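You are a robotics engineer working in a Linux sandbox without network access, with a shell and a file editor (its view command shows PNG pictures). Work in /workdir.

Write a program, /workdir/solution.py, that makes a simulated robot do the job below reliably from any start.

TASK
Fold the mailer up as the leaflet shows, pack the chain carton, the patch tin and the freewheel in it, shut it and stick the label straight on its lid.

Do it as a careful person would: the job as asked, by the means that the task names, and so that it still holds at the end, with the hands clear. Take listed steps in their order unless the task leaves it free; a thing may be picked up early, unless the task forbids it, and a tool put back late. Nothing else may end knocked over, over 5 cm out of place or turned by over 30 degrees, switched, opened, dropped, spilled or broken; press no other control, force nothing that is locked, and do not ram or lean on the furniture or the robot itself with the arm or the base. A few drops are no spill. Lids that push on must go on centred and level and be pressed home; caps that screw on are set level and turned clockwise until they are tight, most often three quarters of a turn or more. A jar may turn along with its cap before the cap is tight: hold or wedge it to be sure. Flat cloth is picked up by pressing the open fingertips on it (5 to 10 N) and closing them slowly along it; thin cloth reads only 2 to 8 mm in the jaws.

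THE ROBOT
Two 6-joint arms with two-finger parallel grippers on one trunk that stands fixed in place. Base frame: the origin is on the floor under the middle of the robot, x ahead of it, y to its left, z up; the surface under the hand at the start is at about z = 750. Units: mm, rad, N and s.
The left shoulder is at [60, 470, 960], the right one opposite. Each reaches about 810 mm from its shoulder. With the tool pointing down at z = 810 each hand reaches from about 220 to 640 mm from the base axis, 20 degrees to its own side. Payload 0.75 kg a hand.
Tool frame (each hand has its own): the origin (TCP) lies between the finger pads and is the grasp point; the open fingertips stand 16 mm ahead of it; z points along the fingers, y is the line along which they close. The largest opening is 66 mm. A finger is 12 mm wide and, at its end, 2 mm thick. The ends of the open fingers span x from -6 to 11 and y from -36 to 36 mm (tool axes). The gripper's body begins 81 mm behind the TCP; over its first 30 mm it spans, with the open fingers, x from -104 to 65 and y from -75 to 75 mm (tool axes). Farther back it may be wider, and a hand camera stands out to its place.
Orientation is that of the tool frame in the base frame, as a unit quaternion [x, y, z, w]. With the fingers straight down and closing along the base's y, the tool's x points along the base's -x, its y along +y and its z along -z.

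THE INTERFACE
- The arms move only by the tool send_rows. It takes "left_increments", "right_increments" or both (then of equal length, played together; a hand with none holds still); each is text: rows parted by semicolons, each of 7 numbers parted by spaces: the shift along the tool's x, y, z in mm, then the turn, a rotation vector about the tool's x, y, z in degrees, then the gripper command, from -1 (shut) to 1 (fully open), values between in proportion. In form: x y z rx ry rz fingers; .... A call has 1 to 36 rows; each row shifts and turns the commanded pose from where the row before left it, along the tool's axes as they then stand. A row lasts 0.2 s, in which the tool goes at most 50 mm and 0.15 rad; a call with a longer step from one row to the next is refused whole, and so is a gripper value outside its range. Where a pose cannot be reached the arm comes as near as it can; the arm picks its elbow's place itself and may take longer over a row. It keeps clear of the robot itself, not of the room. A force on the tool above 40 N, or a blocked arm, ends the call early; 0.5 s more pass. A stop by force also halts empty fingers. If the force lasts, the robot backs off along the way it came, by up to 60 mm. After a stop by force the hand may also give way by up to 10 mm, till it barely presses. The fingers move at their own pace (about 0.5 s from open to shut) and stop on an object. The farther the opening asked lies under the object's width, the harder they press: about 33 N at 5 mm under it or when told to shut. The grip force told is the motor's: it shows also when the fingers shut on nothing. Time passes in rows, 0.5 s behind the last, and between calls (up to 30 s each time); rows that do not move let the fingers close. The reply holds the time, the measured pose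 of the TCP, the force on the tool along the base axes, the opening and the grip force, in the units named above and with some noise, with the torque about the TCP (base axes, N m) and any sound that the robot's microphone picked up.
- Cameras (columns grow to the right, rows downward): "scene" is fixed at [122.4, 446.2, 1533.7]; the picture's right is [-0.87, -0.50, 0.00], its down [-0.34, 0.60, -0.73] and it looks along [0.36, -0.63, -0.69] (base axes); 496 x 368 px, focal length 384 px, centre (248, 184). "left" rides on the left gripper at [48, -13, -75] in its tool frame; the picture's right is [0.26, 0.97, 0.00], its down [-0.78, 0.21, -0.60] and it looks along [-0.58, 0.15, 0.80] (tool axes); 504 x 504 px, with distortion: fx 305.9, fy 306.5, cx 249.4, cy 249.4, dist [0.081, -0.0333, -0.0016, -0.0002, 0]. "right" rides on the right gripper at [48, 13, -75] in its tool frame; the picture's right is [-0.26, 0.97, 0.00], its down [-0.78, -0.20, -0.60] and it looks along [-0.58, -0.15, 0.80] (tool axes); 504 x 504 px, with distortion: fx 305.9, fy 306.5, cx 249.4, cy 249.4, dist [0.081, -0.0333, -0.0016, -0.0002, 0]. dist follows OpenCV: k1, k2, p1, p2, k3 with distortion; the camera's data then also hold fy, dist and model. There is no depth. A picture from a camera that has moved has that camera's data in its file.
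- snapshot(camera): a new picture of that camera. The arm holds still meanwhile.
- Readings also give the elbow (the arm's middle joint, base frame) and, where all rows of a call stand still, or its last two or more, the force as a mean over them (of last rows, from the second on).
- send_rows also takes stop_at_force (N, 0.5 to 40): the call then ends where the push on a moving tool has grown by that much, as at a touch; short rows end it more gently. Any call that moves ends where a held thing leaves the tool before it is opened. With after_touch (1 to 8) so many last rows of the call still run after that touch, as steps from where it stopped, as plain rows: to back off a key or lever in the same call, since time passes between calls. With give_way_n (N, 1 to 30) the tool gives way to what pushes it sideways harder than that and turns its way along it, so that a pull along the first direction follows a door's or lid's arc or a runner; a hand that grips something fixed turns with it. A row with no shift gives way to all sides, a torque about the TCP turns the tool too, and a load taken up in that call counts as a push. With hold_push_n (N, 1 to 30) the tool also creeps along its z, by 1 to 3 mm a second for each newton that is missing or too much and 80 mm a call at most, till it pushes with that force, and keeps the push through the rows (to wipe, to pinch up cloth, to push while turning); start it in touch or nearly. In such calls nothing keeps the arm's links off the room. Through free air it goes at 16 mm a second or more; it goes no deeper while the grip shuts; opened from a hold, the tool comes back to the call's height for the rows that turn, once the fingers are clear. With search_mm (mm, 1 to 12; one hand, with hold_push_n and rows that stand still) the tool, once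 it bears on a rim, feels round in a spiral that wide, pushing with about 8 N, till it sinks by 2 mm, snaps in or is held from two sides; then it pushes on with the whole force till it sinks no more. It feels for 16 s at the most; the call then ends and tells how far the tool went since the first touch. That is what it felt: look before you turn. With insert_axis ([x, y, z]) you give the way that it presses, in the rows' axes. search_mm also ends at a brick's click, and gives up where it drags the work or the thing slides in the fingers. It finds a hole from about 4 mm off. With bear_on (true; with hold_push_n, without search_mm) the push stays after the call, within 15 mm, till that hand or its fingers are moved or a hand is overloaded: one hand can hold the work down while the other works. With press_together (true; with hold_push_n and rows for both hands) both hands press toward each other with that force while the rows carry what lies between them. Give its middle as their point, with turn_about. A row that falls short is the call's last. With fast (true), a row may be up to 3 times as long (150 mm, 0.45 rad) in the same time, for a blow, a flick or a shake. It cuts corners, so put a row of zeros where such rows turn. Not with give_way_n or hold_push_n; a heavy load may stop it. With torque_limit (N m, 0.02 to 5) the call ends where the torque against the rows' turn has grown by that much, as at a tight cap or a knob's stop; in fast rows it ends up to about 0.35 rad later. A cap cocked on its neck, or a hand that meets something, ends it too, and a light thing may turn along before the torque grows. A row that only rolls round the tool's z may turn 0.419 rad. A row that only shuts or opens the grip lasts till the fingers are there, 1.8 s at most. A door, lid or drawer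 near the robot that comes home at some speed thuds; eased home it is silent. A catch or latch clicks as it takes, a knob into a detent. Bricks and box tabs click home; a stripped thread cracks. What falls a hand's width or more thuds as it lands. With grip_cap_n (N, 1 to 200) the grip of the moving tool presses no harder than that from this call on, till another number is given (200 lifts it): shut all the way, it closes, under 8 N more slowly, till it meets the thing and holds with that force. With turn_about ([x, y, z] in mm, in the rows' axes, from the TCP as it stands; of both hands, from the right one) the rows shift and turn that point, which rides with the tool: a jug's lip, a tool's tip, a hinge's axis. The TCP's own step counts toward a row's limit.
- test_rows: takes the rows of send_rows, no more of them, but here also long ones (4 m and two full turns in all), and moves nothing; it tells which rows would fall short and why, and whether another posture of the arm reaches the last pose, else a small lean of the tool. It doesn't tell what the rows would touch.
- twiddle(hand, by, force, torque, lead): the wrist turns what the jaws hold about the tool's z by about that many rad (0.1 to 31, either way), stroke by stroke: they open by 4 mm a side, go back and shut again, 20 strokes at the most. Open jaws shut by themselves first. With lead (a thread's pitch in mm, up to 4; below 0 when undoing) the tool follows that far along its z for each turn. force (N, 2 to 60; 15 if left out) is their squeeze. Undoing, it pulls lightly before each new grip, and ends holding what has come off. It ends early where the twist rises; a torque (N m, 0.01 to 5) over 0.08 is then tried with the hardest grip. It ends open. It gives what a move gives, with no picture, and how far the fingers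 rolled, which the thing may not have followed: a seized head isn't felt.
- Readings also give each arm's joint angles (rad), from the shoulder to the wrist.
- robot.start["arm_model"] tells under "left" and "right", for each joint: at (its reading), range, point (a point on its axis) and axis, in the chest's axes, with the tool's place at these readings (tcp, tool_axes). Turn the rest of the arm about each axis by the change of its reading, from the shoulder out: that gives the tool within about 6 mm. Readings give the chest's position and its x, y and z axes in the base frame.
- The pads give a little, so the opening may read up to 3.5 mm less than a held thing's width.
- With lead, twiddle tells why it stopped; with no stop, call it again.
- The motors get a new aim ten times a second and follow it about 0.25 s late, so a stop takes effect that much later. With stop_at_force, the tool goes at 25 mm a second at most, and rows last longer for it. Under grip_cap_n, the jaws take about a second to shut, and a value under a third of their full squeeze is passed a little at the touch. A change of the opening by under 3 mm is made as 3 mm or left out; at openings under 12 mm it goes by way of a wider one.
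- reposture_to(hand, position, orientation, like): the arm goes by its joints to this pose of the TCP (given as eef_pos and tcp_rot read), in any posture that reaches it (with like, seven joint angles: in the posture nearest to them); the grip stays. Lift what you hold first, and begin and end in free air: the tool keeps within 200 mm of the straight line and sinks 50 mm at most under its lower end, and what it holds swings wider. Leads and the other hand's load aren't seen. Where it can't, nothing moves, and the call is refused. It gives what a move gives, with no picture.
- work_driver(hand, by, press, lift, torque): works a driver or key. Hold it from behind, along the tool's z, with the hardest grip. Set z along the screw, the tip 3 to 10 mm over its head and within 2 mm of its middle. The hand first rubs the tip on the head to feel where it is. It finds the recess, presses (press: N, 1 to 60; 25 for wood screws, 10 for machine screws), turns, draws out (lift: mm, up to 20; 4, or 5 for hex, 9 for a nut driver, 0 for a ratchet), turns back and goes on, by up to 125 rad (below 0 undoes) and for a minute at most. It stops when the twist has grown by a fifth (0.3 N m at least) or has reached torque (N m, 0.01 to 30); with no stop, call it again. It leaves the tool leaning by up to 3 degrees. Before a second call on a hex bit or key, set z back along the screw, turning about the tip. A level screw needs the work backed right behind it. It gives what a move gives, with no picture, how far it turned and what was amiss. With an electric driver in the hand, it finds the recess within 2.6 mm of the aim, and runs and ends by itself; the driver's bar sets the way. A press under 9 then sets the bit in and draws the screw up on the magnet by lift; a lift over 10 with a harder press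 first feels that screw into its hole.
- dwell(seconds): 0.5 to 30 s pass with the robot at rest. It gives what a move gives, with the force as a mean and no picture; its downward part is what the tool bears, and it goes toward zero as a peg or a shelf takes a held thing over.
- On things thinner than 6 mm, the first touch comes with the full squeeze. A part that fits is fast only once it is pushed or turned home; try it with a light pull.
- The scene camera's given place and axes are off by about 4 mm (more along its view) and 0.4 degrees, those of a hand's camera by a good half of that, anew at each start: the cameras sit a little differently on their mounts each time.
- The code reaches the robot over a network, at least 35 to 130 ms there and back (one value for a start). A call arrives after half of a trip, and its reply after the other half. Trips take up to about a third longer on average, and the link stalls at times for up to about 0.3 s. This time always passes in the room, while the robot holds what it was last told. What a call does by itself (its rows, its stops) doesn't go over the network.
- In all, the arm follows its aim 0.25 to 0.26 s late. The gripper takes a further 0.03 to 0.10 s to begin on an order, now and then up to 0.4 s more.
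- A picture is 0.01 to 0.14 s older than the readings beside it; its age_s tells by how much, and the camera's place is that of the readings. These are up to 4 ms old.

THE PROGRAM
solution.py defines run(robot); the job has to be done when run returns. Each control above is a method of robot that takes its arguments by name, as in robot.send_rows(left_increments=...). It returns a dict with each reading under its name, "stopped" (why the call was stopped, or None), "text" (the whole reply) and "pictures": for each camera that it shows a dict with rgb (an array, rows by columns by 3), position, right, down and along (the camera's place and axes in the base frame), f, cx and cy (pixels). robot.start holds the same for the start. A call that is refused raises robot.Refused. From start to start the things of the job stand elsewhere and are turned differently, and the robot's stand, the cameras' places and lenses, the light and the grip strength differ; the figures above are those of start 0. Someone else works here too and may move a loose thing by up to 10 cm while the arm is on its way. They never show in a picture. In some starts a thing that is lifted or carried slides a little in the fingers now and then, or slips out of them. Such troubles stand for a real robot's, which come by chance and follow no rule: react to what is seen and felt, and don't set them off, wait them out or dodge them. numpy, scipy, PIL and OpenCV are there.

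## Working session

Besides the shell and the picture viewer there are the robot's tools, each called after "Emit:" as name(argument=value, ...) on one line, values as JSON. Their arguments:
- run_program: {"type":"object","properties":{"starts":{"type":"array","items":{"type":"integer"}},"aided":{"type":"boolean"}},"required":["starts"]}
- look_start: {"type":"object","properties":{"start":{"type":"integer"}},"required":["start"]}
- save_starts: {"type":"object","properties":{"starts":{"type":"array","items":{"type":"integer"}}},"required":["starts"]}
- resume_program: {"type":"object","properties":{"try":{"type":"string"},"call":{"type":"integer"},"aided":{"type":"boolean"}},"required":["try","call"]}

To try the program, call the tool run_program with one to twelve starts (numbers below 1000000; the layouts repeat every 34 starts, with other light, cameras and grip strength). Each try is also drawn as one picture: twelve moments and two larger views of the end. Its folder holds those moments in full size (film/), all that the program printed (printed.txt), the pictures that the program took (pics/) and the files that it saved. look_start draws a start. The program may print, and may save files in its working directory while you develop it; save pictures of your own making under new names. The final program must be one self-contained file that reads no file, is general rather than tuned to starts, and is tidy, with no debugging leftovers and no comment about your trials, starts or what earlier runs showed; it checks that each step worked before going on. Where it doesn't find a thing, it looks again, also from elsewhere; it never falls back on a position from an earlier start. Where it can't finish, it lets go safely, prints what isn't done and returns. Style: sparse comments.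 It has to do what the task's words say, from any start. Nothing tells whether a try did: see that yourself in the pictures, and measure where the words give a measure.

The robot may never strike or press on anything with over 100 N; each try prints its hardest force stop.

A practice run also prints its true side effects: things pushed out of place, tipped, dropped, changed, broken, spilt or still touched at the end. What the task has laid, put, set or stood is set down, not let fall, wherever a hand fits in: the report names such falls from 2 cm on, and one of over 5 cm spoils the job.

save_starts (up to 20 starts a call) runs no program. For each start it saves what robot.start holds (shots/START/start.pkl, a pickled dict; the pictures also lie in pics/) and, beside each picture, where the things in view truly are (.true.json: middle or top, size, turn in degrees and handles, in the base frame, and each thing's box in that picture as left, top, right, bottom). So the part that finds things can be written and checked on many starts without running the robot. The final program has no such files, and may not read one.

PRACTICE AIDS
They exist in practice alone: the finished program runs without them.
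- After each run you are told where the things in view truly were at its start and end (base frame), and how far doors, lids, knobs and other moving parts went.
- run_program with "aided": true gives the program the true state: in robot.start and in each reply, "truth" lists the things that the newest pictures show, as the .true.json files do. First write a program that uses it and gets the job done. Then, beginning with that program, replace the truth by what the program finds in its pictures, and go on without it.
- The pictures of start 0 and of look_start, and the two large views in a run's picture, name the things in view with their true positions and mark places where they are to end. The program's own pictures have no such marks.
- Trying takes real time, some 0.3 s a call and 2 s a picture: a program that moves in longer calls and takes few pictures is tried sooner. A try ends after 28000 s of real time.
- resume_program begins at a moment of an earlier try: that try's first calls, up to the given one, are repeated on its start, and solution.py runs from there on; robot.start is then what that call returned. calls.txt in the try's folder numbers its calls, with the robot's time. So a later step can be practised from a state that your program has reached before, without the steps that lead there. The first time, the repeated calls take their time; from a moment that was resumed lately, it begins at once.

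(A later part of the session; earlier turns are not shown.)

```bash
cd /workdir && cat src/c_bot.py src/d_box.py
```

```text
FINGER = np.array([(x, y, -back) for back, xs, ys in ((0, (-5, 5), (0, 2)), (16, (-11, 10), (1, 8)), (78, (-34, 32), (6, 32)))
                   for x in xs for y in ys], float)


class View:
    """A picture together with the readings at its time."""

    def __init__(self, pic, arm=None):
        self.pic, self.arm = pic, arm
        if arm:
            self.q, self.width = arm.q.copy(), arm.width
            p, R = camera_pose(pic)
            self.eye = arm.raw[1].T @ (p - arm.raw[0]) - TIP, arm.raw[1].T @ R

    @property
    def pose(self):
        if not self.arm:
            return camera_pose(self.pic)
        p, R = self.arm.true(self.q)[:2]
        c, C = nudge(self.arm.eye, self.arm.mount)
        return p + R @ c, R @ C

    @cached_property
    def free(self):
        """Where the hand's own fingers don't hide the view."""
        mask = np.zeros(self.pic['rgb'].shape[:2], np.uint8)
        mask[2:-2, 2:-2] = 1
        for s in (-1, 1) if self.arm else ():
            px = project(self.pic, (FINGER + EY * self.width / 2) * [1, s, 1], self.eye)
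            cv2.fillConvexPoly(mask, cv2.convexHull(px.astype(np.int32)), 0)
        return cv2.erode(mask, np.ones((9, 9), np.uint8), borderValue=1)

    @cached_property
    def logs(self):
        return np.log(cv2.GaussianBlur(self.pic['rgb'].astype(np.float32), (0, 0), .7) + 10)

    def flatten(self, image, points):
        """An image's values at a grid of points in the room; NaN where they aren't in view."""
        px = project(self.pic, points, self.pose)
        return np.where(sample(self.free, px) > 0, sample(image.astype(np.float32), px), np.nan)


class Bot:
    def __init__(self, robot):
        self.robot, self.reply, self.clicks = robot, robot.start, 0
        self.arms = {h: Arm(h, robot.start) for h in HANDS}
        for h, arm in self.arms.items():
            arm.eye = View(robot.start['pictures'][h], arm).eye

    def update(self, reply):
        self.reply = reply
        self.clicks += ''.join(re.findall(r'heard:.*', reply.get('text', ''))).count('click')
        for arm in self.arms.values():
            arm.read(reply)

    def look(self, camera):
        return View(self.robot.snapshot(camera=camera)['pictures'][camera], self.arms.get(camera))

    def move(self, speed=25, turn=6.5, rest=0, options=None, **ways):
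        """Play ways of (point, orientation, opening, push) for one hand or both; speed is in mm a row."""
        count = max(len(w) for w in ways.values())
        plans = {h: self.plan((*self.arms[h].aim, self.arms[h].opening, self.arms[h].push), way, count) for h, way in ways.items()}
        steps = np.max([self.steps(plan, speed, turn) for plan in plans.values()], 0)
        paths = {h: self.follow(self.arms[h], self.arms[h].goal, plan, steps) for h, plan in plans.items()}
        self.play({h: p + p[-1:] * rest for h, p in paths.items()}, options)

    def go(self, speed=40, turn=7.5, **ways):
        """A move that ends in free air."""
        self.move(speed, turn, 1, **ways)
        for h in ways:
            self.arms[h].trim(.7)

    def swing(self, **goals):
        """Go by the joints to the given angles."""
        paths = {}
        for h, stops in goals.items():
            arm = self.arms[h]
            q0, paths[h] = arm.goal, []
            for q1 in map(np.array, stops):
                paths[h] += [(q, arm.opening, 0 * EZ) for q in self.by_joints(arm, q0, q1)]
                q0 = q1
        count = max(len(p) for p in paths.values()) + 1
        self.play({h: p + p[-1:] * (count - len(p)) for h, p in paths.items()})

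    def hop(self, height, avoid=None, **goals):
        """Go to poses (point, orientation, opening) by way of a height over the table, or higher to pass over points."""
        paths = {}
        for h, (p, R, opening) in goals.items():
            arm = self.arms[h]
            for level in TABLE + np.arange(height, height + 151, 25):
                up, over = (np.r_[x[:2], max(x[2], level)] for x in (arm.aim[0], p))
                q = arm.posture(over, R)
                if q is None:
                    raise Failed('the %s hand cannot reach %s' % (h, np.round(over)))
                rise, across = self.line(arm, (arm.goal, arm.opening, arm.push), [(None, None, None, 0 * EZ), (up,)], 30), []
                for x in self.by_joints(arm, rise[-1][0], q):
                    at, axes = arm.true(x)[:2]
                    across.append((arm.ik(at + EZ * max(min(up[2], over[2]) - at[2], 0), axes, x)[0], opening, 0 * EZ))
                if avoid is None or min(gap(*arm.true(x)[:2], avoid) for x, _, _ in across) > 12:
                    break
            paths[h] = rise + across + self.line(arm, across[-1], [(p,)], 25)
        count = max(len(p) for p in paths.values()) + 1
        self.play({h: p + p[-1:] * (count - len(p)) for h, p in paths.items()})
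        for h in goals:
            self.arms[h].trim(.7)

    def line(self, arm, first, way, speed):
        plan = self.plan((*arm.true(first[0])[:2], *first[1:]), way, len(way))
        return self.follow(arm, first[0], plan, self.steps(plan, speed, 7.5))

    @staticmethod
    def plan(first, way, count):
        plan = [first]
        for i in range(count):
            given = (*way[i], None, None, None) if i < len(way) else (None,) * 4
            plan.append(tuple(old if new is None else new for old, new in zip(plan[-1], given)))
        return plan

    @staticmethod
    def steps(plan, speed, turn):
        return [max(1, int(np.ceil(max(np.linalg.norm(p1 - p0) / speed, np.degrees(np.linalg.norm(logm(R1 @ R0.T))) / turn,
                                       np.linalg.norm(f1 - f0) / 3) - .05)))
                for (p0, R0, _, f0), (p1, R1, _, f1) in zip(plan, plan[1:])]

    @staticmethod
    def follow(arm, q, plan, steps):
        path = []
        for (p0, R0, w0, f0), (p1, R1, w1, f1), n in zip(plan, plan[1:], steps):
            turn = logm(R1 @ R0.T)
            for f in np.arange(1, n + 1) / n:
                q, miss = arm.ik(p0 + (p1 - p0) * f, expm(turn * f) @ R0, q)
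                q[5] -= np.clip(q[5] - np.clip(q[5], *arm.limits[5] + [.04, -.04]), -.12, .12)
                if miss > 1 or not arm.within(q):
                    raise Failed('the %s hand cannot reach %s %s' % (arm.name, np.round(p0 + (p1 - p0) * f), np.round(q, 2)))
                path.append((q, w0 + (w1 - w0) * f, f0 + (f1 - f0) * f))
        return path

    @staticmethod
    def by_joints(arm, q0, q1):
        poses = [arm.fk(q0 + (q1 - q0) * f)[:2] for f in np.linspace(0, 1, 7)]
        n = int(6 * max(max(np.linalg.norm(b[0] - a[0]) / 45, np.linalg.norm(logm(b[1] @ a[1].T)) / .14)
                        for a, b in zip(poses, poses[1:]))) + 1
        return [q0 + (q1 - q0) * (i + 1) / n for i in range(n)]

    def play(self, paths, options=None):
        done = 0
        while done < max(len(p) for p in paths.values()):
            rows = {h + '_increments': '; '.join(self.arms[h].row(*x) for x in p[done:done + 36]) for h, p in paths.items()}
            self.update(self.robot.send_rows(**rows, **(options or {})))
            why = self.reply['stopped']
            if not why:
                done += 36
                continue
            for h in paths if 'left the tool' in why else HANDS:
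                self.arms[h].settle()
            if 'left the tool' not in why:
                raise Failed(why)
            done += int(re.search(r'row (\d+)', why).group(1))

    def aim_camera(self, hand, target, along, distance, heading):
        """The hand's pose from which its camera looks along a direction at a target."""
        c, C = self.arms[hand].eye
        R = frame(along, heading) @ C.T
        return target - unit(along) * distance - R @ c, R


def calibrate(shots, place):
    """Fit the arms' reading errors and the blank's place to camera poses (view, pose, weight) in the blank's frame."""
    arms = list({view.arm for view, _, _ in shots})
    spread = np.r_[.025, .012, .012, .07, .04, .07, [2.0] * 3, [.004] * 3]
    floor = np.diag(vec(.4, .4, .4, .0012, .0012, .0012) ** 2)
    whiten = [np.linalg.cholesky(np.linalg.inv(np.linalg.inv(w) + floor)).T for _, _, w in shots]

    def residuals(x):
        at = Place(*(place.xyt + x[:3] * [1, 1, .005]))
        for i, arm in enumerate(arms):
            arm.offset, arm.mount = (x[3 + 12 * i:15 + 12 * i] * spread).reshape(2, 6)
        out = [x[3:]]
        for arm in arms:
            q = next(view.q for view, _, _ in shots if view.arm is arm)
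            out.append((arm.fk(q + arm.offset)[0] - arm.fk(q)[0]) / 6)
        for (view, (c, C), _), W in zip(shots, whiten):
            p, R = view.pose
            out.append(W @ np.r_[at.local(p) - c, logm(at.R.T @ R @ C.T)])
        return np.concatenate(out)

    fit = least_squares(residuals, np.zeros(3 + 12 * len(arms)), loss='soft_l1', f_scale=2.5)
    return Place(*(place.xyt + fit.x[:3] * [1, 1, .005])), residuals(fit.x)[15 * len(arms):].reshape(-1, 6)


def measure_blank(view, guess, reach, turn):
    """(view, camera pose in the blank's frame, weight) and the blank's rough place, or None if it isn't seen."""
    pose, home, best = view.pose, Place(0, 0, 0), None
    for place in search_blank(view.pic, pose, guess, reach, turn, 3):
        (c, C), weight, count, share = fit_camera(view.pic, (home(place.local(pose[0])), place.R.T @ pose[1]), home)
        if count > 70 and share > .55 and (not best or count > best[0]):
            best = count, (view, (home.local(c), C), weight), place
            if share > .75:
                break
    return best and best[1:]


def locate(shot):
    """The blank's place from one camera pose in its frame."""
    view, (c, C), _ = shot
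    p, R = view.pose
    yaw = logm(R @ C.T)[2]
    return Place(*(p - expm(EZ * yaw) @ c)[:2], yaw)


def mailer_panels():
    """name: (parent, point on the crease, direction away from the crease, outline in the flat blank)"""
    def both(half):
        return half + [(-u, v) for u, v in half[::-1]]

    panels = {
        'base': (None, (0, 0), (0, 1), both([(93.3, -56.5), (93.3, 56.5)])),
        'front': ('base', (0, -56.5), (0, -1), both([(4, -109.6), (9, -114), (10.5, -119.3), (90.3, -119.3), (90.3, -56.5)])),
        'back': ('base', (0, 56.5), (0, 1), both([(90.3, 56.5), (90.3, 119.4)])),
        'lid': ('back', (0, 119.4), (0, 1), both([(82.3, 119.4), (82.3, 229.1)])),
        'flap': ('lid', (0, 229.1), (0, 1), both([(77.5, 229.1), (77.5, 255), (76.5, 273), (70.5, 281.5), (60, 287.3)]))}
    ear = [(90, 60), (139.5, 60), (142.5, 63), (142.5, 102), (118.5, 116), (90, 118)]
    sides = {
        'front ear': ('front', 90, [(u, -v) for u, v in ear]),
        'back ear': ('back', 90, ear),
        'outer': ('base', 93.3, [(93.3, -58), (156.3, -58), (156.3, 58), (93.3, 58)]),
        'top': ('outer', 156.3, [(156.3, -54), (163.1, -53.5), (163.1, 53.5), (156.3, 54)]),
        'inner': ('top', 163.1, [(163.1, -53.5), (224.3, -50.5), (224.3, 50.5), (163.1, 53.5)]),
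        'wing': ('lid', 82, [(82, 121.5), (93, 123.5), (104, 129), (115, 139), (136.3, 169.5), (136.3, 204.3), (82, 223)])}
    for h, s in SIDE.items():
        for name, (parent, crease, outline) in sides.items():
            parent = h + ' ' + parent if parent in sides else parent
            panels[h + ' ' + name] = parent, (crease * s, 0), (s, 0), [(u * s, v) for u, v in outline]
    return {name: (parent, vec(*at, CARD / 2), vec(*away, 0), np.array(outline, float))
            for name, (parent, at, away, outline) in panels.items()}


PANELS = mailer_panels()


def panel_frames(place, folds):
    """For each panel (t, R), so that t + R @ p is where the point p of the flat blank lies. Folds are in degrees."""
    frames = {None: (place.origin, place.R)}
    for name, (parent, at, away, _) in PANELS.items():
        t, R = frames[parent]
        Q = R @ rot(np.cross(away, EZ), folds.get(name, 0))
        frames[name] = t + R @ at - Q @ at, Q
    return frames


def panel_edges():
    """Points along every panel's outline, with their directions; creases count for the panel nearer the base."""
    points, names = [], []
    for name, (parent, at, away, outline) in PANELS.items():
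        for a, b in zip(outline, np.roll(outline, -1, 0)):
            length = np.linalg.norm(b - a)
            if length > 9 and not (parent and np.abs(np.array([a, b]) @ away[:2] - at @ away).max() < .1):
                count = int(length / 6)
                points += [(*(a + (b - a) * (i + .5) / count), CARD / 2, *(b - a) / length, 0) for i in range(count)]
                names += [name] * count
    return np.array(points).reshape(-1, 2, 3), np.array(names)


EDGES, EDGE_PANELS = panel_edges()
PANEL_MAP = np.full((620, 620), -1, np.int32)
for number, (*_, corners) in enumerate(PANELS.values()):
    cv2.fillPoly(PANEL_MAP, [np.round(corners + 310).astype(np.int32)], number)


def carried_by(name):
    """A panel and all that hangs on it."""
    return [name] + [n for child, (parent, *_) in PANELS.items() if parent == name for n in carried_by(child)]


def outline_points(place, folds):
    return np.vstack([t + EDGES[EDGE_PANELS == name, 0] @ R.T for name, (t, R) in panel_frames(place, folds).items() if name])


def visible_edges(eye, place, folds, names):
    """The points and directions of these panels' edges, and which of them no other panel hides."""
    frames = panel_frames(place, folds)
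    points, along = [], []
    for name in names:
        t, R = frames[name]
        edges = EDGES[EDGE_PANELS == name]
        points.append(t + edges[:, 0] @ R.T + R[:, 2] * np.sign((eye - t) @ R[:, 2]) * CARD / 2)
        along.append(edges[:, 1] @ R.T)
    points = np.vstack(points)
    open_to_view = np.ones(len(points), bool)
    for number, name in enumerate(PANELS):
        t, R = frames[name]
        a, b = (points - t) @ R, (eye - t) @ R
        share = (CARD / 2 - a[:, 2]) / (b[2] - a[:, 2] + 1e-9)
        i, j = np.clip(np.round(a + share[:, None] * (b - a))[:, :2].T + 310, 0, 619).astype(int)
        open_to_view &= (PANEL_MAP[j, i] != number) | (share * np.linalg.norm(b - a, axis=1) < 3) | (share > 1)
    return points, np.vstack(along), open_to_view
```

```bash
cd /workdir && cat src/e_eye.py src/j_job.py src/i_label.py
```

```text
def grid(xs, ys):
    return np.stack(np.meshgrid(xs, ys), -1).astype(float)


def round_rectangle(length, width, *offsets):
    """Pairs of points along a rectangle, each offset outwards from it."""
    pairs = []
    for n, half in ((vec(1, 0), (length / 2, width / 2)), (vec(0, 1), (width / 2, length / 2))):
        for t in np.linspace(5 - half[1], half[1] - 5, int(half[1] / 3)):
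            pairs += [[s * (n * (half[0] + d) + n[::-1] * t) for d in pair] for s in (-1, 1) for pair in offsets]
    return np.array(pairs)


def round_circle(*radii):
    return np.array([[r * vec(cosd(a), sind(a)) for r in pair] for a in range(0, 360, 10) for pair in radii])


def coloured(channel, least):
    def mask(logs):
        found = (logs[..., channel] - logs[..., 0] > least) & (logs.argmax(2) == channel)
        return cv2.morphologyEx(found.astype(np.uint8), cv2.MORPH_CLOSE, np.ones((11, 11), np.uint8))
    return mask


def brass(logs):
    return 2 * (logs[..., 0] - logs[..., 2])


def red(logs):
    return logs[..., 0]


# name: turns to try, then for finding and for fitting: what stands out, and pairs of points where it does and doesn't
PATTERNS = {
    'chain carton': (range(0, 180, 10), coloured(2, .45), round_rectangle(100, 52, (-7, 14)), red, round_rectangle(94, 45, (0, -3), (0, 3))),
    'patch tin': (range(0, 180, 10), coloured(1, .3), round_rectangle(70, 40, (-6, 14)), red, round_rectangle(63, 34, (0, -3), (0, 3))),
    'freewheel': ([0], brass, round_circle((21, 28.5), (21, 27)), brass, round_circle((23, 26.5), (19.5, 16))),
    'label': (range(0, 360, 10), lambda logs: logs[..., 2], round_rectangle(85, 60, (-4, 6)), red, round_rectangle(85, 60, (-1.5, 1.5)))}


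def match(view, image, pairs, z, around, reach, turns, step):
    """How well, and where, a pattern that lies flat at height z fits best."""
    k, m = int(reach / step), int(np.linalg.norm(pairs, axis=2).max() / step) + 1
    axis, size = np.arange(-k - m, k + m + 1) * step, 2 * k + 1
    flat = view.flatten(image, around.flat(grid(axis, axis), z))
    best = -1, None
    for turn in turns:
        score = np.zeros((size, size), np.float32)
        for (i, j), (a, b) in np.round(pairs @ rot(EZ, turn)[:2, :2].T / step).astype(int) + m:
            score += np.nan_to_num(np.clip(flat[j:j + size, i:i + size] - flat[b:b + size, a:a + size], -1, 1))
        j, i = np.unravel_index(cv2.GaussianBlur(score, (0, 0), 1).argmax(), score.shape)
        if score[j, i] / len(pairs) > best[0]:
            best = score[j, i] / len(pairs), Place(*around.flat(vec(i - k, j - k) * step)[:2], around.xyt[2] + np.radians(turn))
    return best


def find_pattern(view, name, z, around, reach):
    """How well a thing whose top is at height z shows in a view, and its place."""
    turns, coarse, outline, fine, lines = PATTERNS[name]
    score, place = match(view, coarse(view.logs), outline, z, around, reach, turns, 3)
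    if score < .4:
        return 0, None
    fit, place = match(view, fine(view.logs), lines, z, place, 10, np.arange(-12, 13) if turns[1:] else [0], .7)
    return score + fit, place


def table_room(views):
    """How far back the table is free behind the working spot, and how far it reaches to the left."""
    xs, ys = np.arange(280, 720, 3), np.arange(-105, 440, 3)
    points = Place(0, 0, 0).flat(grid(xs, ys), 0)
    wood, white, seen = np.zeros((3,) + points.shape[:2], bool)
    for view in views:
        warmth, blue = (view.flatten(x, points) for x in (view.logs[..., 0] - view.logs[..., 2], view.logs[..., 2]))
        middle = np.ix_((ys > 100) & (ys < 280), xs < 600)
        warmth, blue = warmth - np.nanmedian(warmth[middle]), blue - np.nanmedian(blue[middle])
        wood |= (np.abs(warmth) < .2) & (blue > -.4)
        white |= (warmth < -.35) & (blue > .5)
        seen |= ~np.isnan(blue)
    white = cv2.morphologyEx(white.astype(np.uint8), cv2.MORPH_OPEN, np.ones((9, 3), np.uint8))
    back = xs[white[ys < 85].any(0) & (xs > 560)]
    left = ys[(wood[:, xs < 600].sum(1) < .3 * seen[:, xs < 600].sum(1) + 1) & (ys > 260)]
    return np.append(back, xs[-1])[0], np.append(left, ys[-1])[0]


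class Edges:
    """Scores how well an outline in the room lies on the edges in a view."""

    def __init__(self, view, blur=1.0):
        self.pic, self.pose = view.pic, view.pose
        blue, warmth = view.logs[..., 2], view.logs[..., 0] - view.logs[..., 2]
        hand = ((warmth < .2) & (blue < np.log(105))).astype(np.uint8)
        hand = cv2.dilate(cv2.morphologyEx(hand, cv2.MORPH_OPEN, np.ones((7, 7), np.uint8)), np.ones((7, 7), np.uint8))
        self.usable = (view.free * (1 - hand)).astype(np.float32)
        self.slopes = np.dstack([g for x in (blue, 1.5 * warmth) for g in np.gradient(cv2.GaussianBlur(x, (0, 0), blur))]) * blur ** .7

    def score(self, points, along):
        """For arrays (candidate, point, xyz), the score of each point."""
        px = project(self.pic, points, self.pose)
        t = project(self.pic, points + along, self.pose) - px
        t /= np.linalg.norm(t, axis=-1, keepdims=True) + 1e-9
        g = sample(self.slopes, px)
        across = np.hypot(g[..., 0] * t[..., 0] - g[..., 1] * t[..., 1], g[..., 2] * t[..., 0] - g[..., 3] * t[..., 1])
        lengthwise = np.hypot(g[..., 0] * t[..., 1] + g[..., 1] * t[..., 0], g[..., 2] * t[..., 1] + g[..., 3] * t[..., 0])
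        return (across / (across + 2 * lengthwise + .03) - .25) * sample(self.usable, px)


def fit_place(edges, place, folds, names, reach, turn, step):
    """The mailer's best place within a reach and a turn of the given one, and the mean score of the edges in view."""
    k = int(reach / step)
    shifts = np.c_[grid(*[np.arange(-k, k + 1) * step] * 2).reshape(-1, 2), np.zeros((2 * k + 1) ** 2)]
    outlines = []
    for e in edges:
        points, along, seen = visible_edges(e.pose[0], place, folds, names)
        outlines.append((e, points[seen] - place.origin, along[seen]))
    best = -np.inf, place, 0
    for a in np.arange(-int(turn / step * 2), int(turn / step * 2) + 1) * step / 2:
        R = rot(EZ, a).T
        scores = np.hstack([e.score(place.origin + shifts[:, None] + points @ R, along @ R) for e, points, along in outlines])
        i = scores.sum(1).argmax()
        if scores[i].sum() > best[0]:
            best = scores[i].sum(), Place(*(place.xyt + [*shifts[i, :2], np.radians(a)])), scores[i].sum() / ((scores[i] != 0).sum() + 10)
    return best[1:]


def fit_fold(edges, place, folds, name, angles):
    """The angle among these at which a panel and what hangs on it fit best."""
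    scores = np.zeros(len(angles))
    for i, a in enumerate(angles):
        for e in edges:
            points, along, seen = visible_edges(e.pose[0], place, {**folds, name: a}, carried_by(name))
            scores[i] += (e.score(points[None], along)[0] * seen).sum()
    return angles[scores.argmax()]


def track(views, place, folds, loose, reach=12):
    """Fit the mailer's place and its loose folds {name: angles to try}; also gives how well the whole fits."""
    coarse, rough, fine = ([Edges(view, blur) for view in views] for blur in (4, 2, 1))
    firm = [name for name in PANELS if not any(name in carried_by(other) for other in loose)]
    if reach > 12:
        place = fit_place(coarse, place, folds, firm, reach, 30, 6)[0]
    place = fit_place(rough, place, folds, firm, 12, 6, 3)[0]
    place = fit_place(fine, place, folds, firm, 3, 1.5, 1)[0]
    folds = dict(folds)
    for name in PANELS:
        if name in loose:
            folds[name] = fit_fold(rough, place, folds, name, loose[name])
    for name in PANELS:
        if name in loose:
            folds[name] = fit_fold(fine, place, folds, name, folds[name] + np.arange(-4, 5))
    place, score = fit_place(fine, place, folds, list(PANELS), 1, .5, .5)
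    return place, folds, score


class Job(Labeller):
    def gauge(self, views, guess, reach, turn):
        """Measure the flat blank from several postures, and with it how the arms' readings are off."""
        shots, place = [], None
        for h, postures in views.items():
            for q in postures:
                self.swing(**{h: [q]})
                found = measure_blank(self.look(h), *((place, 75, 14) if place else (guess, reach, turn)))
                if found:
                    shots.append(found[0])
                    place = place or found[1]
            self.swing(**{h: [PARK]})
        if min(sum(view.arm is arm for view, _, _ in shots) for arm in self.arms.values()) < 2:
            raise Failed('the flat mailer is not to be seen')
        self.box, self.misfit = calibrate(shots, place)
        for arm in self.arms.values():
            arm.settle()

    def find_blank(self, guess):
        for q in FIRST_VIEWS['right'][1::-1] + FIRST_VIEWS['right'][2:]:
            self.swing(right=[q])
            found = measure_blank(self.look('right'), guess, 120, 30)
            if found:
                self.box = locate(found[0])
                return
        raise Failed('the flat mailer is not to be seen')

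    def draw_blank(self, spot):
        """Slide the flat blank to the spot with a fingertip of each hand."""
        for attempt in range(5):
            miss = spot.xyt - self.box.xyt
            if -4 < miss[0] < 7 and abs(miss[1]) < 9 and abs(miss[2]) < np.radians(2.5):
                return
            miss[:2] += 4 * unit(miss[:2])
            places = [Place(*(self.box.xyt + miss * f)) for f in np.linspace(0, 1, 6)]
            left = min(vec((-120, 85, 4), (-190, 0, 4), (-120, -85, 4)),
                       key=lambda p: self.from_shoulder(-1, self.box(p)) + 3 * max(290 - self.box(p)[0], 0) - p[1] / 2)
            ways = {HAND[s]: [(at(p), self.leaning(s, at(p))) for at in places] for s, p in ((-1, left), (1, vec(115, 85, 4)))}
            self.swing(left=[PARK], right=[PARK])
            self.hop(110, **{h: (way[0][0] + 20 * EZ, way[0][1], 0) for h, way in ways.items()})
            self.move(10, **{h: [way[0], (None, None, None, -7 * EZ)] for h, way in ways.items()})
            self.move(10, 3, 1, **{h: way[1:] for h, way in ways.items()})
            self.go(25, **{h: [(None, None, None, 0 * EZ), (way[-1][0] + 90 * EZ, None, 66)] for h, way in ways.items()})
            self.swing(left=[PARK], right=[PARK])
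            self.find_blank(spot)
            self.note('drawn')
        raise Failed('the flat mailer does not slide into place')

    def prepare(self):
        self.swing(left=[PARK], right=[PARK])
        self.gauge(dict(reversed(FIRST_VIEWS.items())), Place(340, -150, -np.pi / 2), 160, 50)
        back, self.left_edge = table_room(self.survey())
        self.spot = Place(min(back - 298, 365), -25, -np.pi / 2)
        self.note('room %d %d' % (back, self.left_edge))
        self.clear_table(self.spot)
        self.swing(left=[PARK])
        self.draw_blank(self.spot)
        self.swing(right=[PARK])
        self.gauge({h: CLOSE_VIEWS + (STAND_BY,) for h in HANDS}, self.box, 60, 12)
        self.note('gauged')

    def fold_ends(self):
        for s in (1, -1):
            self.fold_back_ear(s)
            self.sense(1, -1, height=100)
        self.hold(1, 20, -76, 100, (35, 12, -112))
        self.stand_ear(-1, FRONT, -20)
        self.hold(1, 30, -25, 25, (35, 10, -125))
        self.raise_front(-1)
        self.unfold_front_ear(-1)
        self.stand_by(-1, height=120)
        self.hold(1, 32, 24, 25, (25, 8, -112))
        self.sense(-1)
        self.overfold_front(-1, 156, 15)
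        self.sense(-1, height=120)
        self.hold(1, 66, 23, 25, (31, 7, -82))
        self.fold_front_ear(-1)
        self.sense(1, -1, height=120)
        self.hold(-1, 66, 23, 120, (31, 7, -82))
        self.fold_front_ear(1)
        self.sense(1, height=120)

    def fold_sides(self):
        self.lift_side(1)
        self.sense(1, -1)
        self.hold(1, 45, 4, 150, (15, -15, 177))
        firm = self.raise_back(-1)
        self.do(1, [(None, None, None, 0 * EZ), (self.at(1, 52, -4, 50),), (self.at(1, 100, -20, 135),)], 15)
        self.sense(1)
        self.upright_side(1)
        self.do(-1, [firm], rest=2)
        self.curl_side(1, (-12, 15, 35, 55))
        self.do(-1, [(*self.about_back(firm, -2), None, -12 * EZ)], rest=1)
        self.curl_side(1, (75, 95))
        self.roll_side(1)
        self.click_tabs(1)
        self.folds['back'] = 90
        self.hold_side(1, 8, 80)
        self.do(-1, [(None, None, None, 0 * EZ), (None, None, 30)], rest=3)
        p, R = self.arms['left'].aim
        self.do(-1, [(p - 50 * R[:, 2],), (self.at(-1, 130, -25, 100),)], 15)
        self.sense(-1)
        self.lift_side(-1)
        self.upright_side(-1)
        self.curl_side(-1, (-12, 15, 35, 55, 75, 95))
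        self.roll_side(-1)
        self.click_tabs(-1)
        self.sense(-1)
        self.bend_lid_back()
        self.free_side(1)
        self.sense(1, -1)

    def pack_all(self):
        self.survey()
        for name in ITEMS:
            for attempt in range(5):
                if name in self.items and self.pack(name):
                    break
                self.survey()
            else:
                raise Failed('the %s is not packed' % name)
            self.packed.append(name)
            del self.items[name]
            self.sense(1, -1)

    def shut(self):
        self.pinch(1, self.on_flap(1), 40)
        self.guide_flap(1, lid=8, flap=50)
        self.sense(-1)
        self.crease_wing(-1)
        self.sense(-1)
        self.pinch(-1, self.on_flap(-1), 24)
        self.let_go(1, 24)
        self.sense(1)
        self.enter_wings()
        self.tuck()
        self.sense(1, -1)


LABEL = 85, 60


class Labeller(Packer):
    def label_grip(self, place, pitch, slant, x=0, z=0):
        """A pinch on the label's near end, bent up by pitch; the place's x axis runs along the label from its middle."""
        R = place.R @ rot(EY, pitch) @ rot(EZ, slant) @ frame(EX, EZ)
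        return place((x - 31, 0, z)), R
```

```bash
cd /workdir && cat src/f_fold.py src/g_lid.py
```

```text
HAND = {-1: 'left', 1: 'right'}
FRONT, BACK = -1, 1
PARK = .35, 0, 1.7, 0, 1.45, .35
FIRST_VIEWS = {
    'left': ((.79, .12, 1.96, .93, 1.02, .01), (.78, .78, .78, .32, 1.78, -.96), (1.14, .32, 1.78, -1.17, .69, -.86), (1.14, .51, 1.28, .17, 1.23, 1.03)),
    'right': ((.03, -.11, 2.16, .83, 1.47, .01), (1.17, .47, 1.31, -.73, 1.7, -.91), (1.18, .59, .99, 0, 1.37, 1.77), (.05, 0, 2.17, 1.24, .71, 1.88))}
CLOSE_VIEWS = ((.15, .33, 2.05, 1.28, .89, 2.06), (.81, .79, .95, .11, 1.36, 2.78), (1.43, .33, 1.72, -.66, .69, 2.82),
               (1.42, .43, 1.68, -.86, 1.61, -.43), (.55, .63, 1.69, 1.15, 1.1, -.43))
STAND_BY = .28, .24, 1.89, .67, 1.34, -1.15


class Folder(Bot):
    """Strokes on the mailer. Side s is 1 for the right and -1 for the left; u counts outwards on that side."""

    def __init__(self, robot):
        super().__init__(robot)
        self.box, self.folds = None, dict.fromkeys(PANELS, 0.0)

    def at(self, s, u, v, z):
        return self.box((s * u, v, z))

    def towards(self, s, u, v, z):
        return self.box.R @ vec(s * u, v, z)

    def tool(self, s, out, back, roll):
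        """Fingers down and closing along u, rolled about the vertical, the wrist leaning outwards and backwards."""
        return self.box.R @ expm(np.radians(vec(-back, s * out, 0))) @ rot(EZ, s * roll) @ frame(-EZ, -EX)

    def finger(self, s, u, v, z, R, opening, which=1):
        """The hand's pose that puts the tip of its outer (1) or inner (-1) finger at a point."""
        across = R[:, 1] * np.sign(R[:, 1] @ self.towards(s, which, 0, 0))
        return self.at(s, u, v, z) - across * opening / 2, R, opening

    def do(self, s, way, speed=5, rest=0, cap=None):
        self.move(speed, rest=rest, options=cap and {'grip_cap_n': cap}, **{HAND[s]: way})

    def reach(self, s, pose, height, avoid=None):
        self.hop(height, avoid, **{HAND[s]: pose})

    def stand_by(self, *sides, height=150):
        self.hop(height, **{HAND[s]: (*self.arms[HAND[s]].true(vec(*STAND_BY))[:2], 66) for s in sides})

    def leaning(self, s, p):
        """Fingers pointing away from the shoulder as far as it takes to reach a point on the table."""
        out = (p - self.arms[HAND[s]].points[0]) * [1, 1, 0]
        tilt = np.interp(np.linalg.norm(out), (540, 620, 700), (12, 28, 47))
        return frame(unit(out) * sind(tilt) - EZ * cosd(tilt), np.cross(EZ, out))

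    def from_shoulder(self, s, p):
        return np.linalg.norm(p[..., :2] - self.arms[HAND[s]].points[0, :2], axis=-1)

    def hold(self, s, u, v, height=25, lean=(41, 10, -139)):
        """Press the card to the table with the shut fingers."""
        p = self.at(s, u, v, 5)
        self.reach(s, (p + 12 * EZ, self.tool(s, *lean), 0), height)
        self.do(s, [(p,), (None, None, None, -17 * EZ)], 8)

    def pry(self, s, u, v, radius, lift, roll, lean):
        """Lift an edge off the table: the outer finger closes on it with a light, steady push and rises."""
        def pose(z, out=0):
            R = self.tool(s, 8.5 + lean * max(z, 0) / lift, 0, roll)
            return self.finger(s, u + out - radius + np.sqrt(radius ** 2 - z ** 2), v, z + level, R, 58)[:2]

        arm, inwards, level = self.arms[HAND[s]], self.towards(s, -1, 0, 0), 0
        self.do(s, [(*pose(8, 8), 58, 0 * EZ), pose(-1, 8), (None, None, None, -4 * EZ)], 6)
        level = max(arm.pose[0][2] - arm.aim[0][2] - 3, 0)
        self.do(s, [(*pose(-1), 0, 4 * inwards - 3 * EZ)], 3, rest=4, cap=4)
        self.note('closed')
        self.do(s, [(None, None, None, 4 * inwards)] + [pose(z) for z in (0, 1, 2, 3, 4, 5.5, 7, 9, *range(11, lift + 1, 3))], 5)
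        self.note('pried')

    def stand_up(self, s, u, v, radius, lift, roll, grip):
        """Stand a flat panel upright by its outer edge and pinch it."""
        def beside(z):
            return self.finger(s, u + 8, v, z, self.tool(s, 8.5, 0, roll), 58)

        self.reach(s, beside(12), 80)
        self.pry(s, u, v, radius, lift, roll, 0)
        for attempt in range(3):
            self.do(s, [(*beside(lift - 3), 0 * EZ)], 8)
            self.pry(s, u, v, radius, lift, roll, 9)
            self.do(s, [(*self.finger(s, u - .58 * radius, v, lift, self.tool(s, 16, 0, roll), 40)[:2], None, 0 * EZ), grip], 4, rest=4)
            self.note('stood')
            if self.arms[HAND[s]].width < 25:
                self.do(s, [(None, None, 9), (None,), (None, None, 0)], rest=4, cap=200)
                if self.arms[HAND[s]].width > 1.2:
                    return
            self.do(s, [(self.at(s, u - 25, v, 75), None, 58), beside(70)], 15)
        raise Failed('the card does not come up')

    def stand_ear(self, s, end, lean):
        self.stand_up(s, 142.5, end * 84, 52, 23, 165, self.on_ear(s, end, 0, 90, self.tool(s, 0, lean, 180)))

    def fold_back_ear(self, s):
        self.hold(-s, 0, 82, 100, (30, 13, -115))
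        self.stand_ear(s, BACK, 0)
        self.hold(-s, 47, 20, 25, (32, -1, -119))
        tips = (93, 32, 2), (80, 30, 5), (66, 22, 8), (57, 14, 8), (54, 8, 8)
        way = [self.finger(s, u, 84, z, self.tool(s, out, 0, 180), 36) for u, z, out in tips]
        self.do(s, way + [(None, None, None, -6 * EZ)], 7)
        self.wait(6)
        self.note('pressed')
        self.do(s, [(*way[3], 0 * EZ), way[2], way[1], self.finger(s, 110, 84, 45, self.tool(s, 0, 0, 180), 66)], 15)
        self.folds[HAND[s] + ' back ear'] = 102

    def on_ear(self, s, end, wall, ear, R, r=26, l=41):
        """The hand's place for a pinch r from the wall's crease and l from the ear's."""
        n = l * sind(ear)
        p = self.at(s, 90 + l * cosd(ear), end * (56.5 + r * cosd(wall) - n * sind(wall)), 1.3 + r * sind(wall) + n * cosd(wall))
        return p + 5 * R[:, 2], R

    def raise_front(self, s):
        """Swing the front wall up by its pinched ear; past halfway a downward push on the ear holds it."""
        way = []
        for wall in range(10, 91, 10):
            R = self.tool(s, 0, np.interp(wall, (0, 45, 60, 90), (-20, 25, 25, 0)), 180)
            up, inwards = np.interp(wall, (10, 25, 40, 60, 90), (2, 1, -2, -8, -10)), np.interp(wall, (10, 40, 60, 90), (1, 4, 3, 0))
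            way.append((*self.on_ear(s, FRONT, wall, 90, R), 0, self.towards(s, 0, inwards, up)))
        self.do(s, way, 5)
        self.folds['front'] = 80
        self.note('raise')

    def about_back(self, pose, angle):
        crease, Q = self.at(1, 0, 56.5, 1.3), rot(self.box.R[:, 0], angle)
        return crease + Q @ (pose[0] - crease), Q @ pose[1]

    def raise_back(self, s):
        """Turn the back wall up by an ear. The wrist has room for some 45 degrees at a time, so it takes a new grip."""
        wall, name = 0, HAND[s] + ' back ear'
        for ear, r in ((76, 39), (76, 37), (88, 33)):
            R = rot(self.towards(s, 0, s, 0), 90 - ear) @ self.tool(s, 0, 15 + wall, 180)
            p, R = grip = self.about_back((self.on_ear(s, BACK, 0, ear, R, r, 39)[0], R), wall)
            inwards = self.towards(s, -1, 0, 0) * 39 * sind(self.folds[name] - ear) / 2
            if not wall:
                self.reach(s, (p + inwards - 25 * R[:, 2], R, 44), 80)
            self.do(s, [(p + inwards, R, 44, 0 * EZ), (p, None, 0)], 8, rest=4)
            self.note('pinched')
            self.do(s, [(*self.about_back(grip, a), 0, -3 * EZ) for a in np.linspace(0, 47, 7)[1:]], 5, rest=1)
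            self.note('turned')
            if ear < 80:
                self.wait(8)
                self.do(s, [(*self.about_back(grip, 35), 0, 0 * EZ), (None, None, 44)], 8, rest=2)
                wall = self.folds['back'] = (wall + 34) / 2
                self.folds[name] = 84
                self.note('free')
        R = self.about_back(grip, np.interp(self.box.origin[0], (325, 350), (34, 47)))[1]
        self.do(s, [(self.about_back(grip, 91 - wall)[0], R, None, -16 * EZ)], 4, rest=2)
        self.note('stop')
        firm = (*self.arms[HAND[s]].aim, None, -18 * EZ)
        self.do(s, [(*self.about_back(self.arms[HAND[s]].pose, -5), None, -8 * EZ)], rest=2)
        self.folds['back'] = 86
        self.note('eased')
        return firm

    def unfold_front_ear(self, s):
        way = [(*self.on_ear(s, FRONT, 90, ear, self.tool(s, 0, 0, ear + 90)), 0, -9 * max(sind(ear), 0) * EZ)
               for ear in range(75, -46, -15)]
        self.do(s, way, 8)
        self.wait(2)
        self.do(s, [(None, None, 50)], rest=2)
        self.folds.update({'front': 48, HAND[s] + ' front ear': -5})

    def overfold_front(self, s, top, seconds):
        def tip(wall):
            if wall < 90:
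                return self.at(s, -9, -56.5 - 63 * cosd(wall) - np.interp(wall, (55, 90), (16, 3)), 63 * sind(wall) - 26)
            return self.at(s, -9, -56.5 - 43 * cosd(wall) - 3 * sind(wall), 1.3 + 43 * sind(wall) - 3 * cosd(wall))

        start = self.folds['front']
        self.reach(s, (tip(start) + self.towards(s, 0, -14, 0), self.tool(s, 31, 12, -89), 0), 100)
        self.do(s, [(tip(a), None, None, self.towards(s, 0, sind(a), cosd(a)) * a / 30) for a in np.linspace(start, top, 9)], 6)
        self.wait(seconds)
        self.note('over')
        self.do(s, [(tip(a), None, None, 0 * EZ) for a in np.linspace(top, 70, 6)[1:]], 10)
        self.folds['front'] = 88

    def fold_front_ear(self, s, top=163, seconds=10):
        name, wall = HAND[s] + ' front ear', self.folds['front']
        start = self.folds[name]
        poses = [self.on_ear(s, FRONT, w, ear, self.tool(s, 0, 0, ear - 90), 38, 38)
                 for w, ear in zip(np.r_[wall, [89] * 11], np.linspace(start, top, 12))]
        self.reach(s, (*poses[0], 36), 90)
        self.do(s, [(None, None, 0)], rest=3)
        self.do(s, poses[1:], 8)
        self.wait(seconds)
        self.note('ear over')
        self.do(s, poses[-2:6:-1] + [(None, None, 36)], 12, rest=1)
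        self.folds[name] = 92

    def lift_side(self, s):
        """Kink a side so that its edge stays off the table, then get a finger under it and swing it up."""
        def tip(angle, r, out, back=0):
            return self.finger(s, 93.3 + r * cosd(angle), -15, r * sind(angle), self.tool(s, out, back, 0), 58)

        self.reach(s, tip(5, 139, 8.5), 80)
        self.pry(s, 224.3, -15, 66, 38, 0, 0)
        self.do(s, [(*tip(15, 136, 10), 0 * EZ), tip(6, 138, 24), tip(0, 134, 28)], 7, cap=200)
        self.note('side')
        way = [tip(*x) for x in ((0, 123, 28), (10, 122, 30), (25, 120, 32), (45, 112, 32), (52, 85, 32, -5),
                                 (60, 60, 30, -12), (80, 58, 22, -21), (99, 58, 16, -24))]
        self.do(s, way, 5)
        self.note('side')
        self.wait(4)
        self.do(s, way[-2:-5:-1] + [tip(42, 145, 34), (self.at(s, 195, -20, 150), None, 66)], 12)
        self.folds.update({HAND[s] + ' outer': 48, HAND[s] + ' top': 3, HAND[s] + ' inner': 5})

    def inner_finger(self, s, tips):
        return [self.finger(s, u, -2, z, self.tool(s, out, -12, 180), w, -1) for u, z, out, w in tips]

    def upright_side(self, s):
        way = self.inner_finger(s, [(u, z, 10, 56) for u, z in ((218, 50), (194, 70), (168, 93), (141, 106), (116, 104), (104, 90))])
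        self.reach(s, way[0], 150)
        self.do(s, way[1:], 7)
        self.note('upright')

    def curl_side(self, s, angles):
        """Bend the wall's top over, pushing close to its crease, or the weaker crease beyond would give instead."""
        way = [(*self.inner_finger(s, [(93.3 - 17 * sind(a), 64.3 + 17 * cosd(a), 12, 56)])[0], self.towards(s, -cosd(a), 0, -sind(a)) * 7)
               for a in angles]
        self.do(s, way, 3)
        self.note('curl')

    def roll_side(self, s):
        self.clicks = 0
        way = self.inner_finger(s, [(71, 52, 10, 56), (63, 40, 6, 54), (62, 28, 3, 50), (66, 18, 0, 40)])
        self.do(s, [(*way[0], -4 * EZ), (*way[1], 0 * EZ)], 4)
        self.wait(6)
        self.note('curl')
        self.do(s, way[2:], 6)
        self.do(s, [(self.at(s, u, -4, z), None, w) for u, z, w in ((84, 17, 30), (85, 18, 22), (87, 19, 14))], 1.2, rest=2)
        self.note('squeezed')

    def click_tabs(self, s):
        """Pinch the rolled wall at its foot and slide down to start the tabs, then press them home from above."""
        R = self.tool(s, 0, -12, 180)
        for attempt in range(3):
            for z in (14, 10):
                self.do(s, [(None, None, 24, 0 * EZ), (None,), (self.at(s, 88, -4, z), R), (None, None, 0)], rest=5)
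                self.note('low')
            self.do(s, [(None, None, None, -36 * EZ)], rest=3)
            self.note('push')
            self.do(s, [(None, None, None, 0 * EZ), (None, None, 24), (None,), (self.at(s, 89, -4, 80),), (None, None, 0), (None,), (None,)], 12)
            self.do(s, [(self.at(s, 88, -4, 68),), (None, None, None, -32 * EZ)], 4, rest=2)
            self.note('push')
            self.do(s, [(None, None, None, 0 * EZ), (self.at(s, 89, -4, 80),), (None, None, 24), (None,)], 12)
            if self.clicks > 1:
                self.folds.update({HAND[s] + ' outer': 90, HAND[s] + ' top': 86, HAND[s] + ' inner': 94, HAND[s] + ' back ear': 90})
                return
        raise Failed('the tabs do not click')

    def hold_side(self, s, push=8, height=150):
        self.reach(s, (self.at(s, 90, -30, 80), self.tool(s, 0, -15, 180), 30), height)
        self.do(s, [(self.at(s, 90, -20, 38),), (None, None, 0), (None,), (None,), (None,), (None, None, None, -push * EZ)], 12)

    def free_side(self, s):
        self.do(s, [(None, None, None, 0 * EZ), (None, None, 30), (None,), (self.at(s, 90, -32, 85),)], 12)

    def wait(self, seconds):
        self.update(self.robot.dwell(seconds=seconds))

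    def note(self, tag):
        pass


class Closer(Folder):
    def on_panel(self, s, panel, u, v, n, folds):
        """A point n off a panel's inside, given on the flat blank, and the panel's axes."""
        t, R = panel_frames(self.box, {**self.folds, **folds})[panel]
        return t + R @ vec(s * u, v, CARD / 2 + n), R

    def side_grip(self, s, panel, u, v, flip, folds, n=0):
        p, R = self.on_panel(s, panel, u, v, n, folds)
        return p, R @ frame(-s * EX, s * flip * EZ)

    def on_flap(self, s, **folds):
        return self.side_grip(s, 'flap', 66, 264, -1, folds)

    def pinch(self, s, grip, opening):
        p, R = grip
        self.reach(s, (p - 90 * R[:, 2], R, opening), 150)
        self.do(s, [(p - 25 * R[:, 2],)], 20)
        self.do(s, [(p,), (None, None, 0)], 10, rest=4)
        self.note('pinch')

    def let_go(self, s, opening):
        p, R = self.arms[HAND[s]].aim
        self.do(s, [(None, None, opening, 0 * EZ), (None,), (None,), (p - 25 * R[:, 2],)], 10)
        self.do(s, [(p - 90 * R[:, 2],)], 25)

    def stages(self, **folds):
        count = int(max(abs(a - self.folds[name]) for name, a in folds.items()) / 8) + 1
        stages = [{name: self.folds[name] + (a - self.folds[name]) * (i + 1) / count for name, a in folds.items()} for i in range(count)]
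        self.folds.update(folds)
        return stages

    def guide_flap(self, s, **folds):
        self.do(s, [self.on_flap(s, **x) for x in self.stages(**folds)], 10, rest=1)
        self.note('guide')

    def bend_lid_back(self):
        def grip(**folds):
            return self.side_grip(-1, 'lid', 120, 190, 1, folds)

        self.pinch(-1, grip(), 40)
        self.do(-1, [grip(**x) for x in self.stages(lid=-62)], 10)
        self.wait(6)
        self.do(-1, [grip(**x) for x in self.stages(lid=-30)], 10)
        self.let_go(-1, 30)

    def behind_wing(self, s, angle, **folds):
        """The front finger's tip is on the outside of the wing."""
        u, n = 82 + 40 * cosd(angle) + 2 * sind(angle), 40 * sind(angle) - 2 * cosd(angle)
        R = self.side_grip(s, 'lid', 0, 0, 1, {'lid': -3})[1]
        return self.on_panel(s, 'lid', u, 187, n, folds)[0] - s * R[:, 1] * 31, R, 62

    def turn_wing(self, s, top):
        p, R, opening = self.behind_wing(s, -28)
        self.reach(s, (p - 60 * R[:, 2], R, opening), 150)
        self.do(s, [(p,)] + [self.behind_wing(s, a) for a in np.linspace(-10, top, 10)], 8, rest=1)
        self.note('wing')

    def crease_wing(self, s):
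        self.turn_wing(s, 125)
        self.do(s, [(*self.side_grip(s, 'lid', 45, 187, 1, {}, n), w) for n, w in ((7, 38), (6, 16))], 4, rest=3)
        self.note('wing')
        self.wait(12)
        self.do(s, [self.behind_wing(s, 125), self.behind_wing(s, 95)], 10)
        self.let_go(s, 62)
        self.folds[HAND[s] + ' wing'] = 90

    def enter_wings(self):
        self.turn_wing(1, 100)
        self.folds['right wing'] = 100
        stages = self.stages(lid=36, flap=80)
        self.move(5, rest=1, left=[self.on_flap(-1, **x) for x in stages], right=[self.behind_wing(1, 100, **x) for x in stages])
        self.note('wings in')
        self.let_go(1, 62)
        self.folds['right wing'] = 89

    def astride(self, **folds):
        """One fingertip on the lid and one on the flap, so that closing them bends the flap in."""
        a, b = (self.on_panel(1, panel, -12, v, -CARD / 2, folds)[0] for panel, v in (('lid', 195), ('flap', 266)))
        return (a + b) / 2, frame(np.cross(self.box.R[:, 0], b - a), b - a), np.linalg.norm(b - a)

    def on_lid(self, **folds):
        R = self.tool(1, 0, -8, 90)
        return self.on_panel(1, 'lid', -12, 195, -CARD / 2, folds)[0] + R[:, 1] * 30, R, 60

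    def tuck(self):
        self.guide_flap(-1, lid=50, flap=98)
        p, R, opening = self.astride(flap=92)
        self.reach(1, (p - 50 * R[:, 2], R, 66), 200)
        self.do(1, [(p,), (None, None, opening)], 8, rest=2)
        self.note('astride')
        self.let_go(-1, 9)
        self.note('free')
        self.reach(-1, (self.at(-1, 130, 90, 50), self.tool(-1, 36, 16, 94), 0), 100)
        self.do(-1, [(self.at(-1, 12, 90, 47),)], 20)
        self.do(-1, [(self.at(-1, 12, 64, 47), None, None, self.towards(1, 0, -3, 0))], 5, rest=1)
        self.note('free')
        self.do(1, [(*self.astride(**x), self.towards(1, 0, 3, 0)) for x in self.stages(lid=51, flap=120)], 3, rest=3)
        self.note('tuck')
        self.do(1, [self.astride(**x) for x in self.stages(lid=68)], 4, rest=1)
        self.note('tuck')
        self.folds['lid'] = 78
        self.do(1, [(*self.on_lid(), -3 * EZ)], 4, rest=1)
        self.note('tuck')
        self.do(1, [self.on_lid(**x) for x in self.stages(lid=90, flap=90)] + [(None, None, None, -12 * EZ)], 5, rest=2)
        self.note('shut')
        self.do(-1, [(self.at(-1, 30, 90, 60), None, None, 0 * EZ)], 12)
        self.wait(5)
        self.do(1, [(None, None, None, 0 * EZ), self.on_lid(lid=50)], 10)
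```

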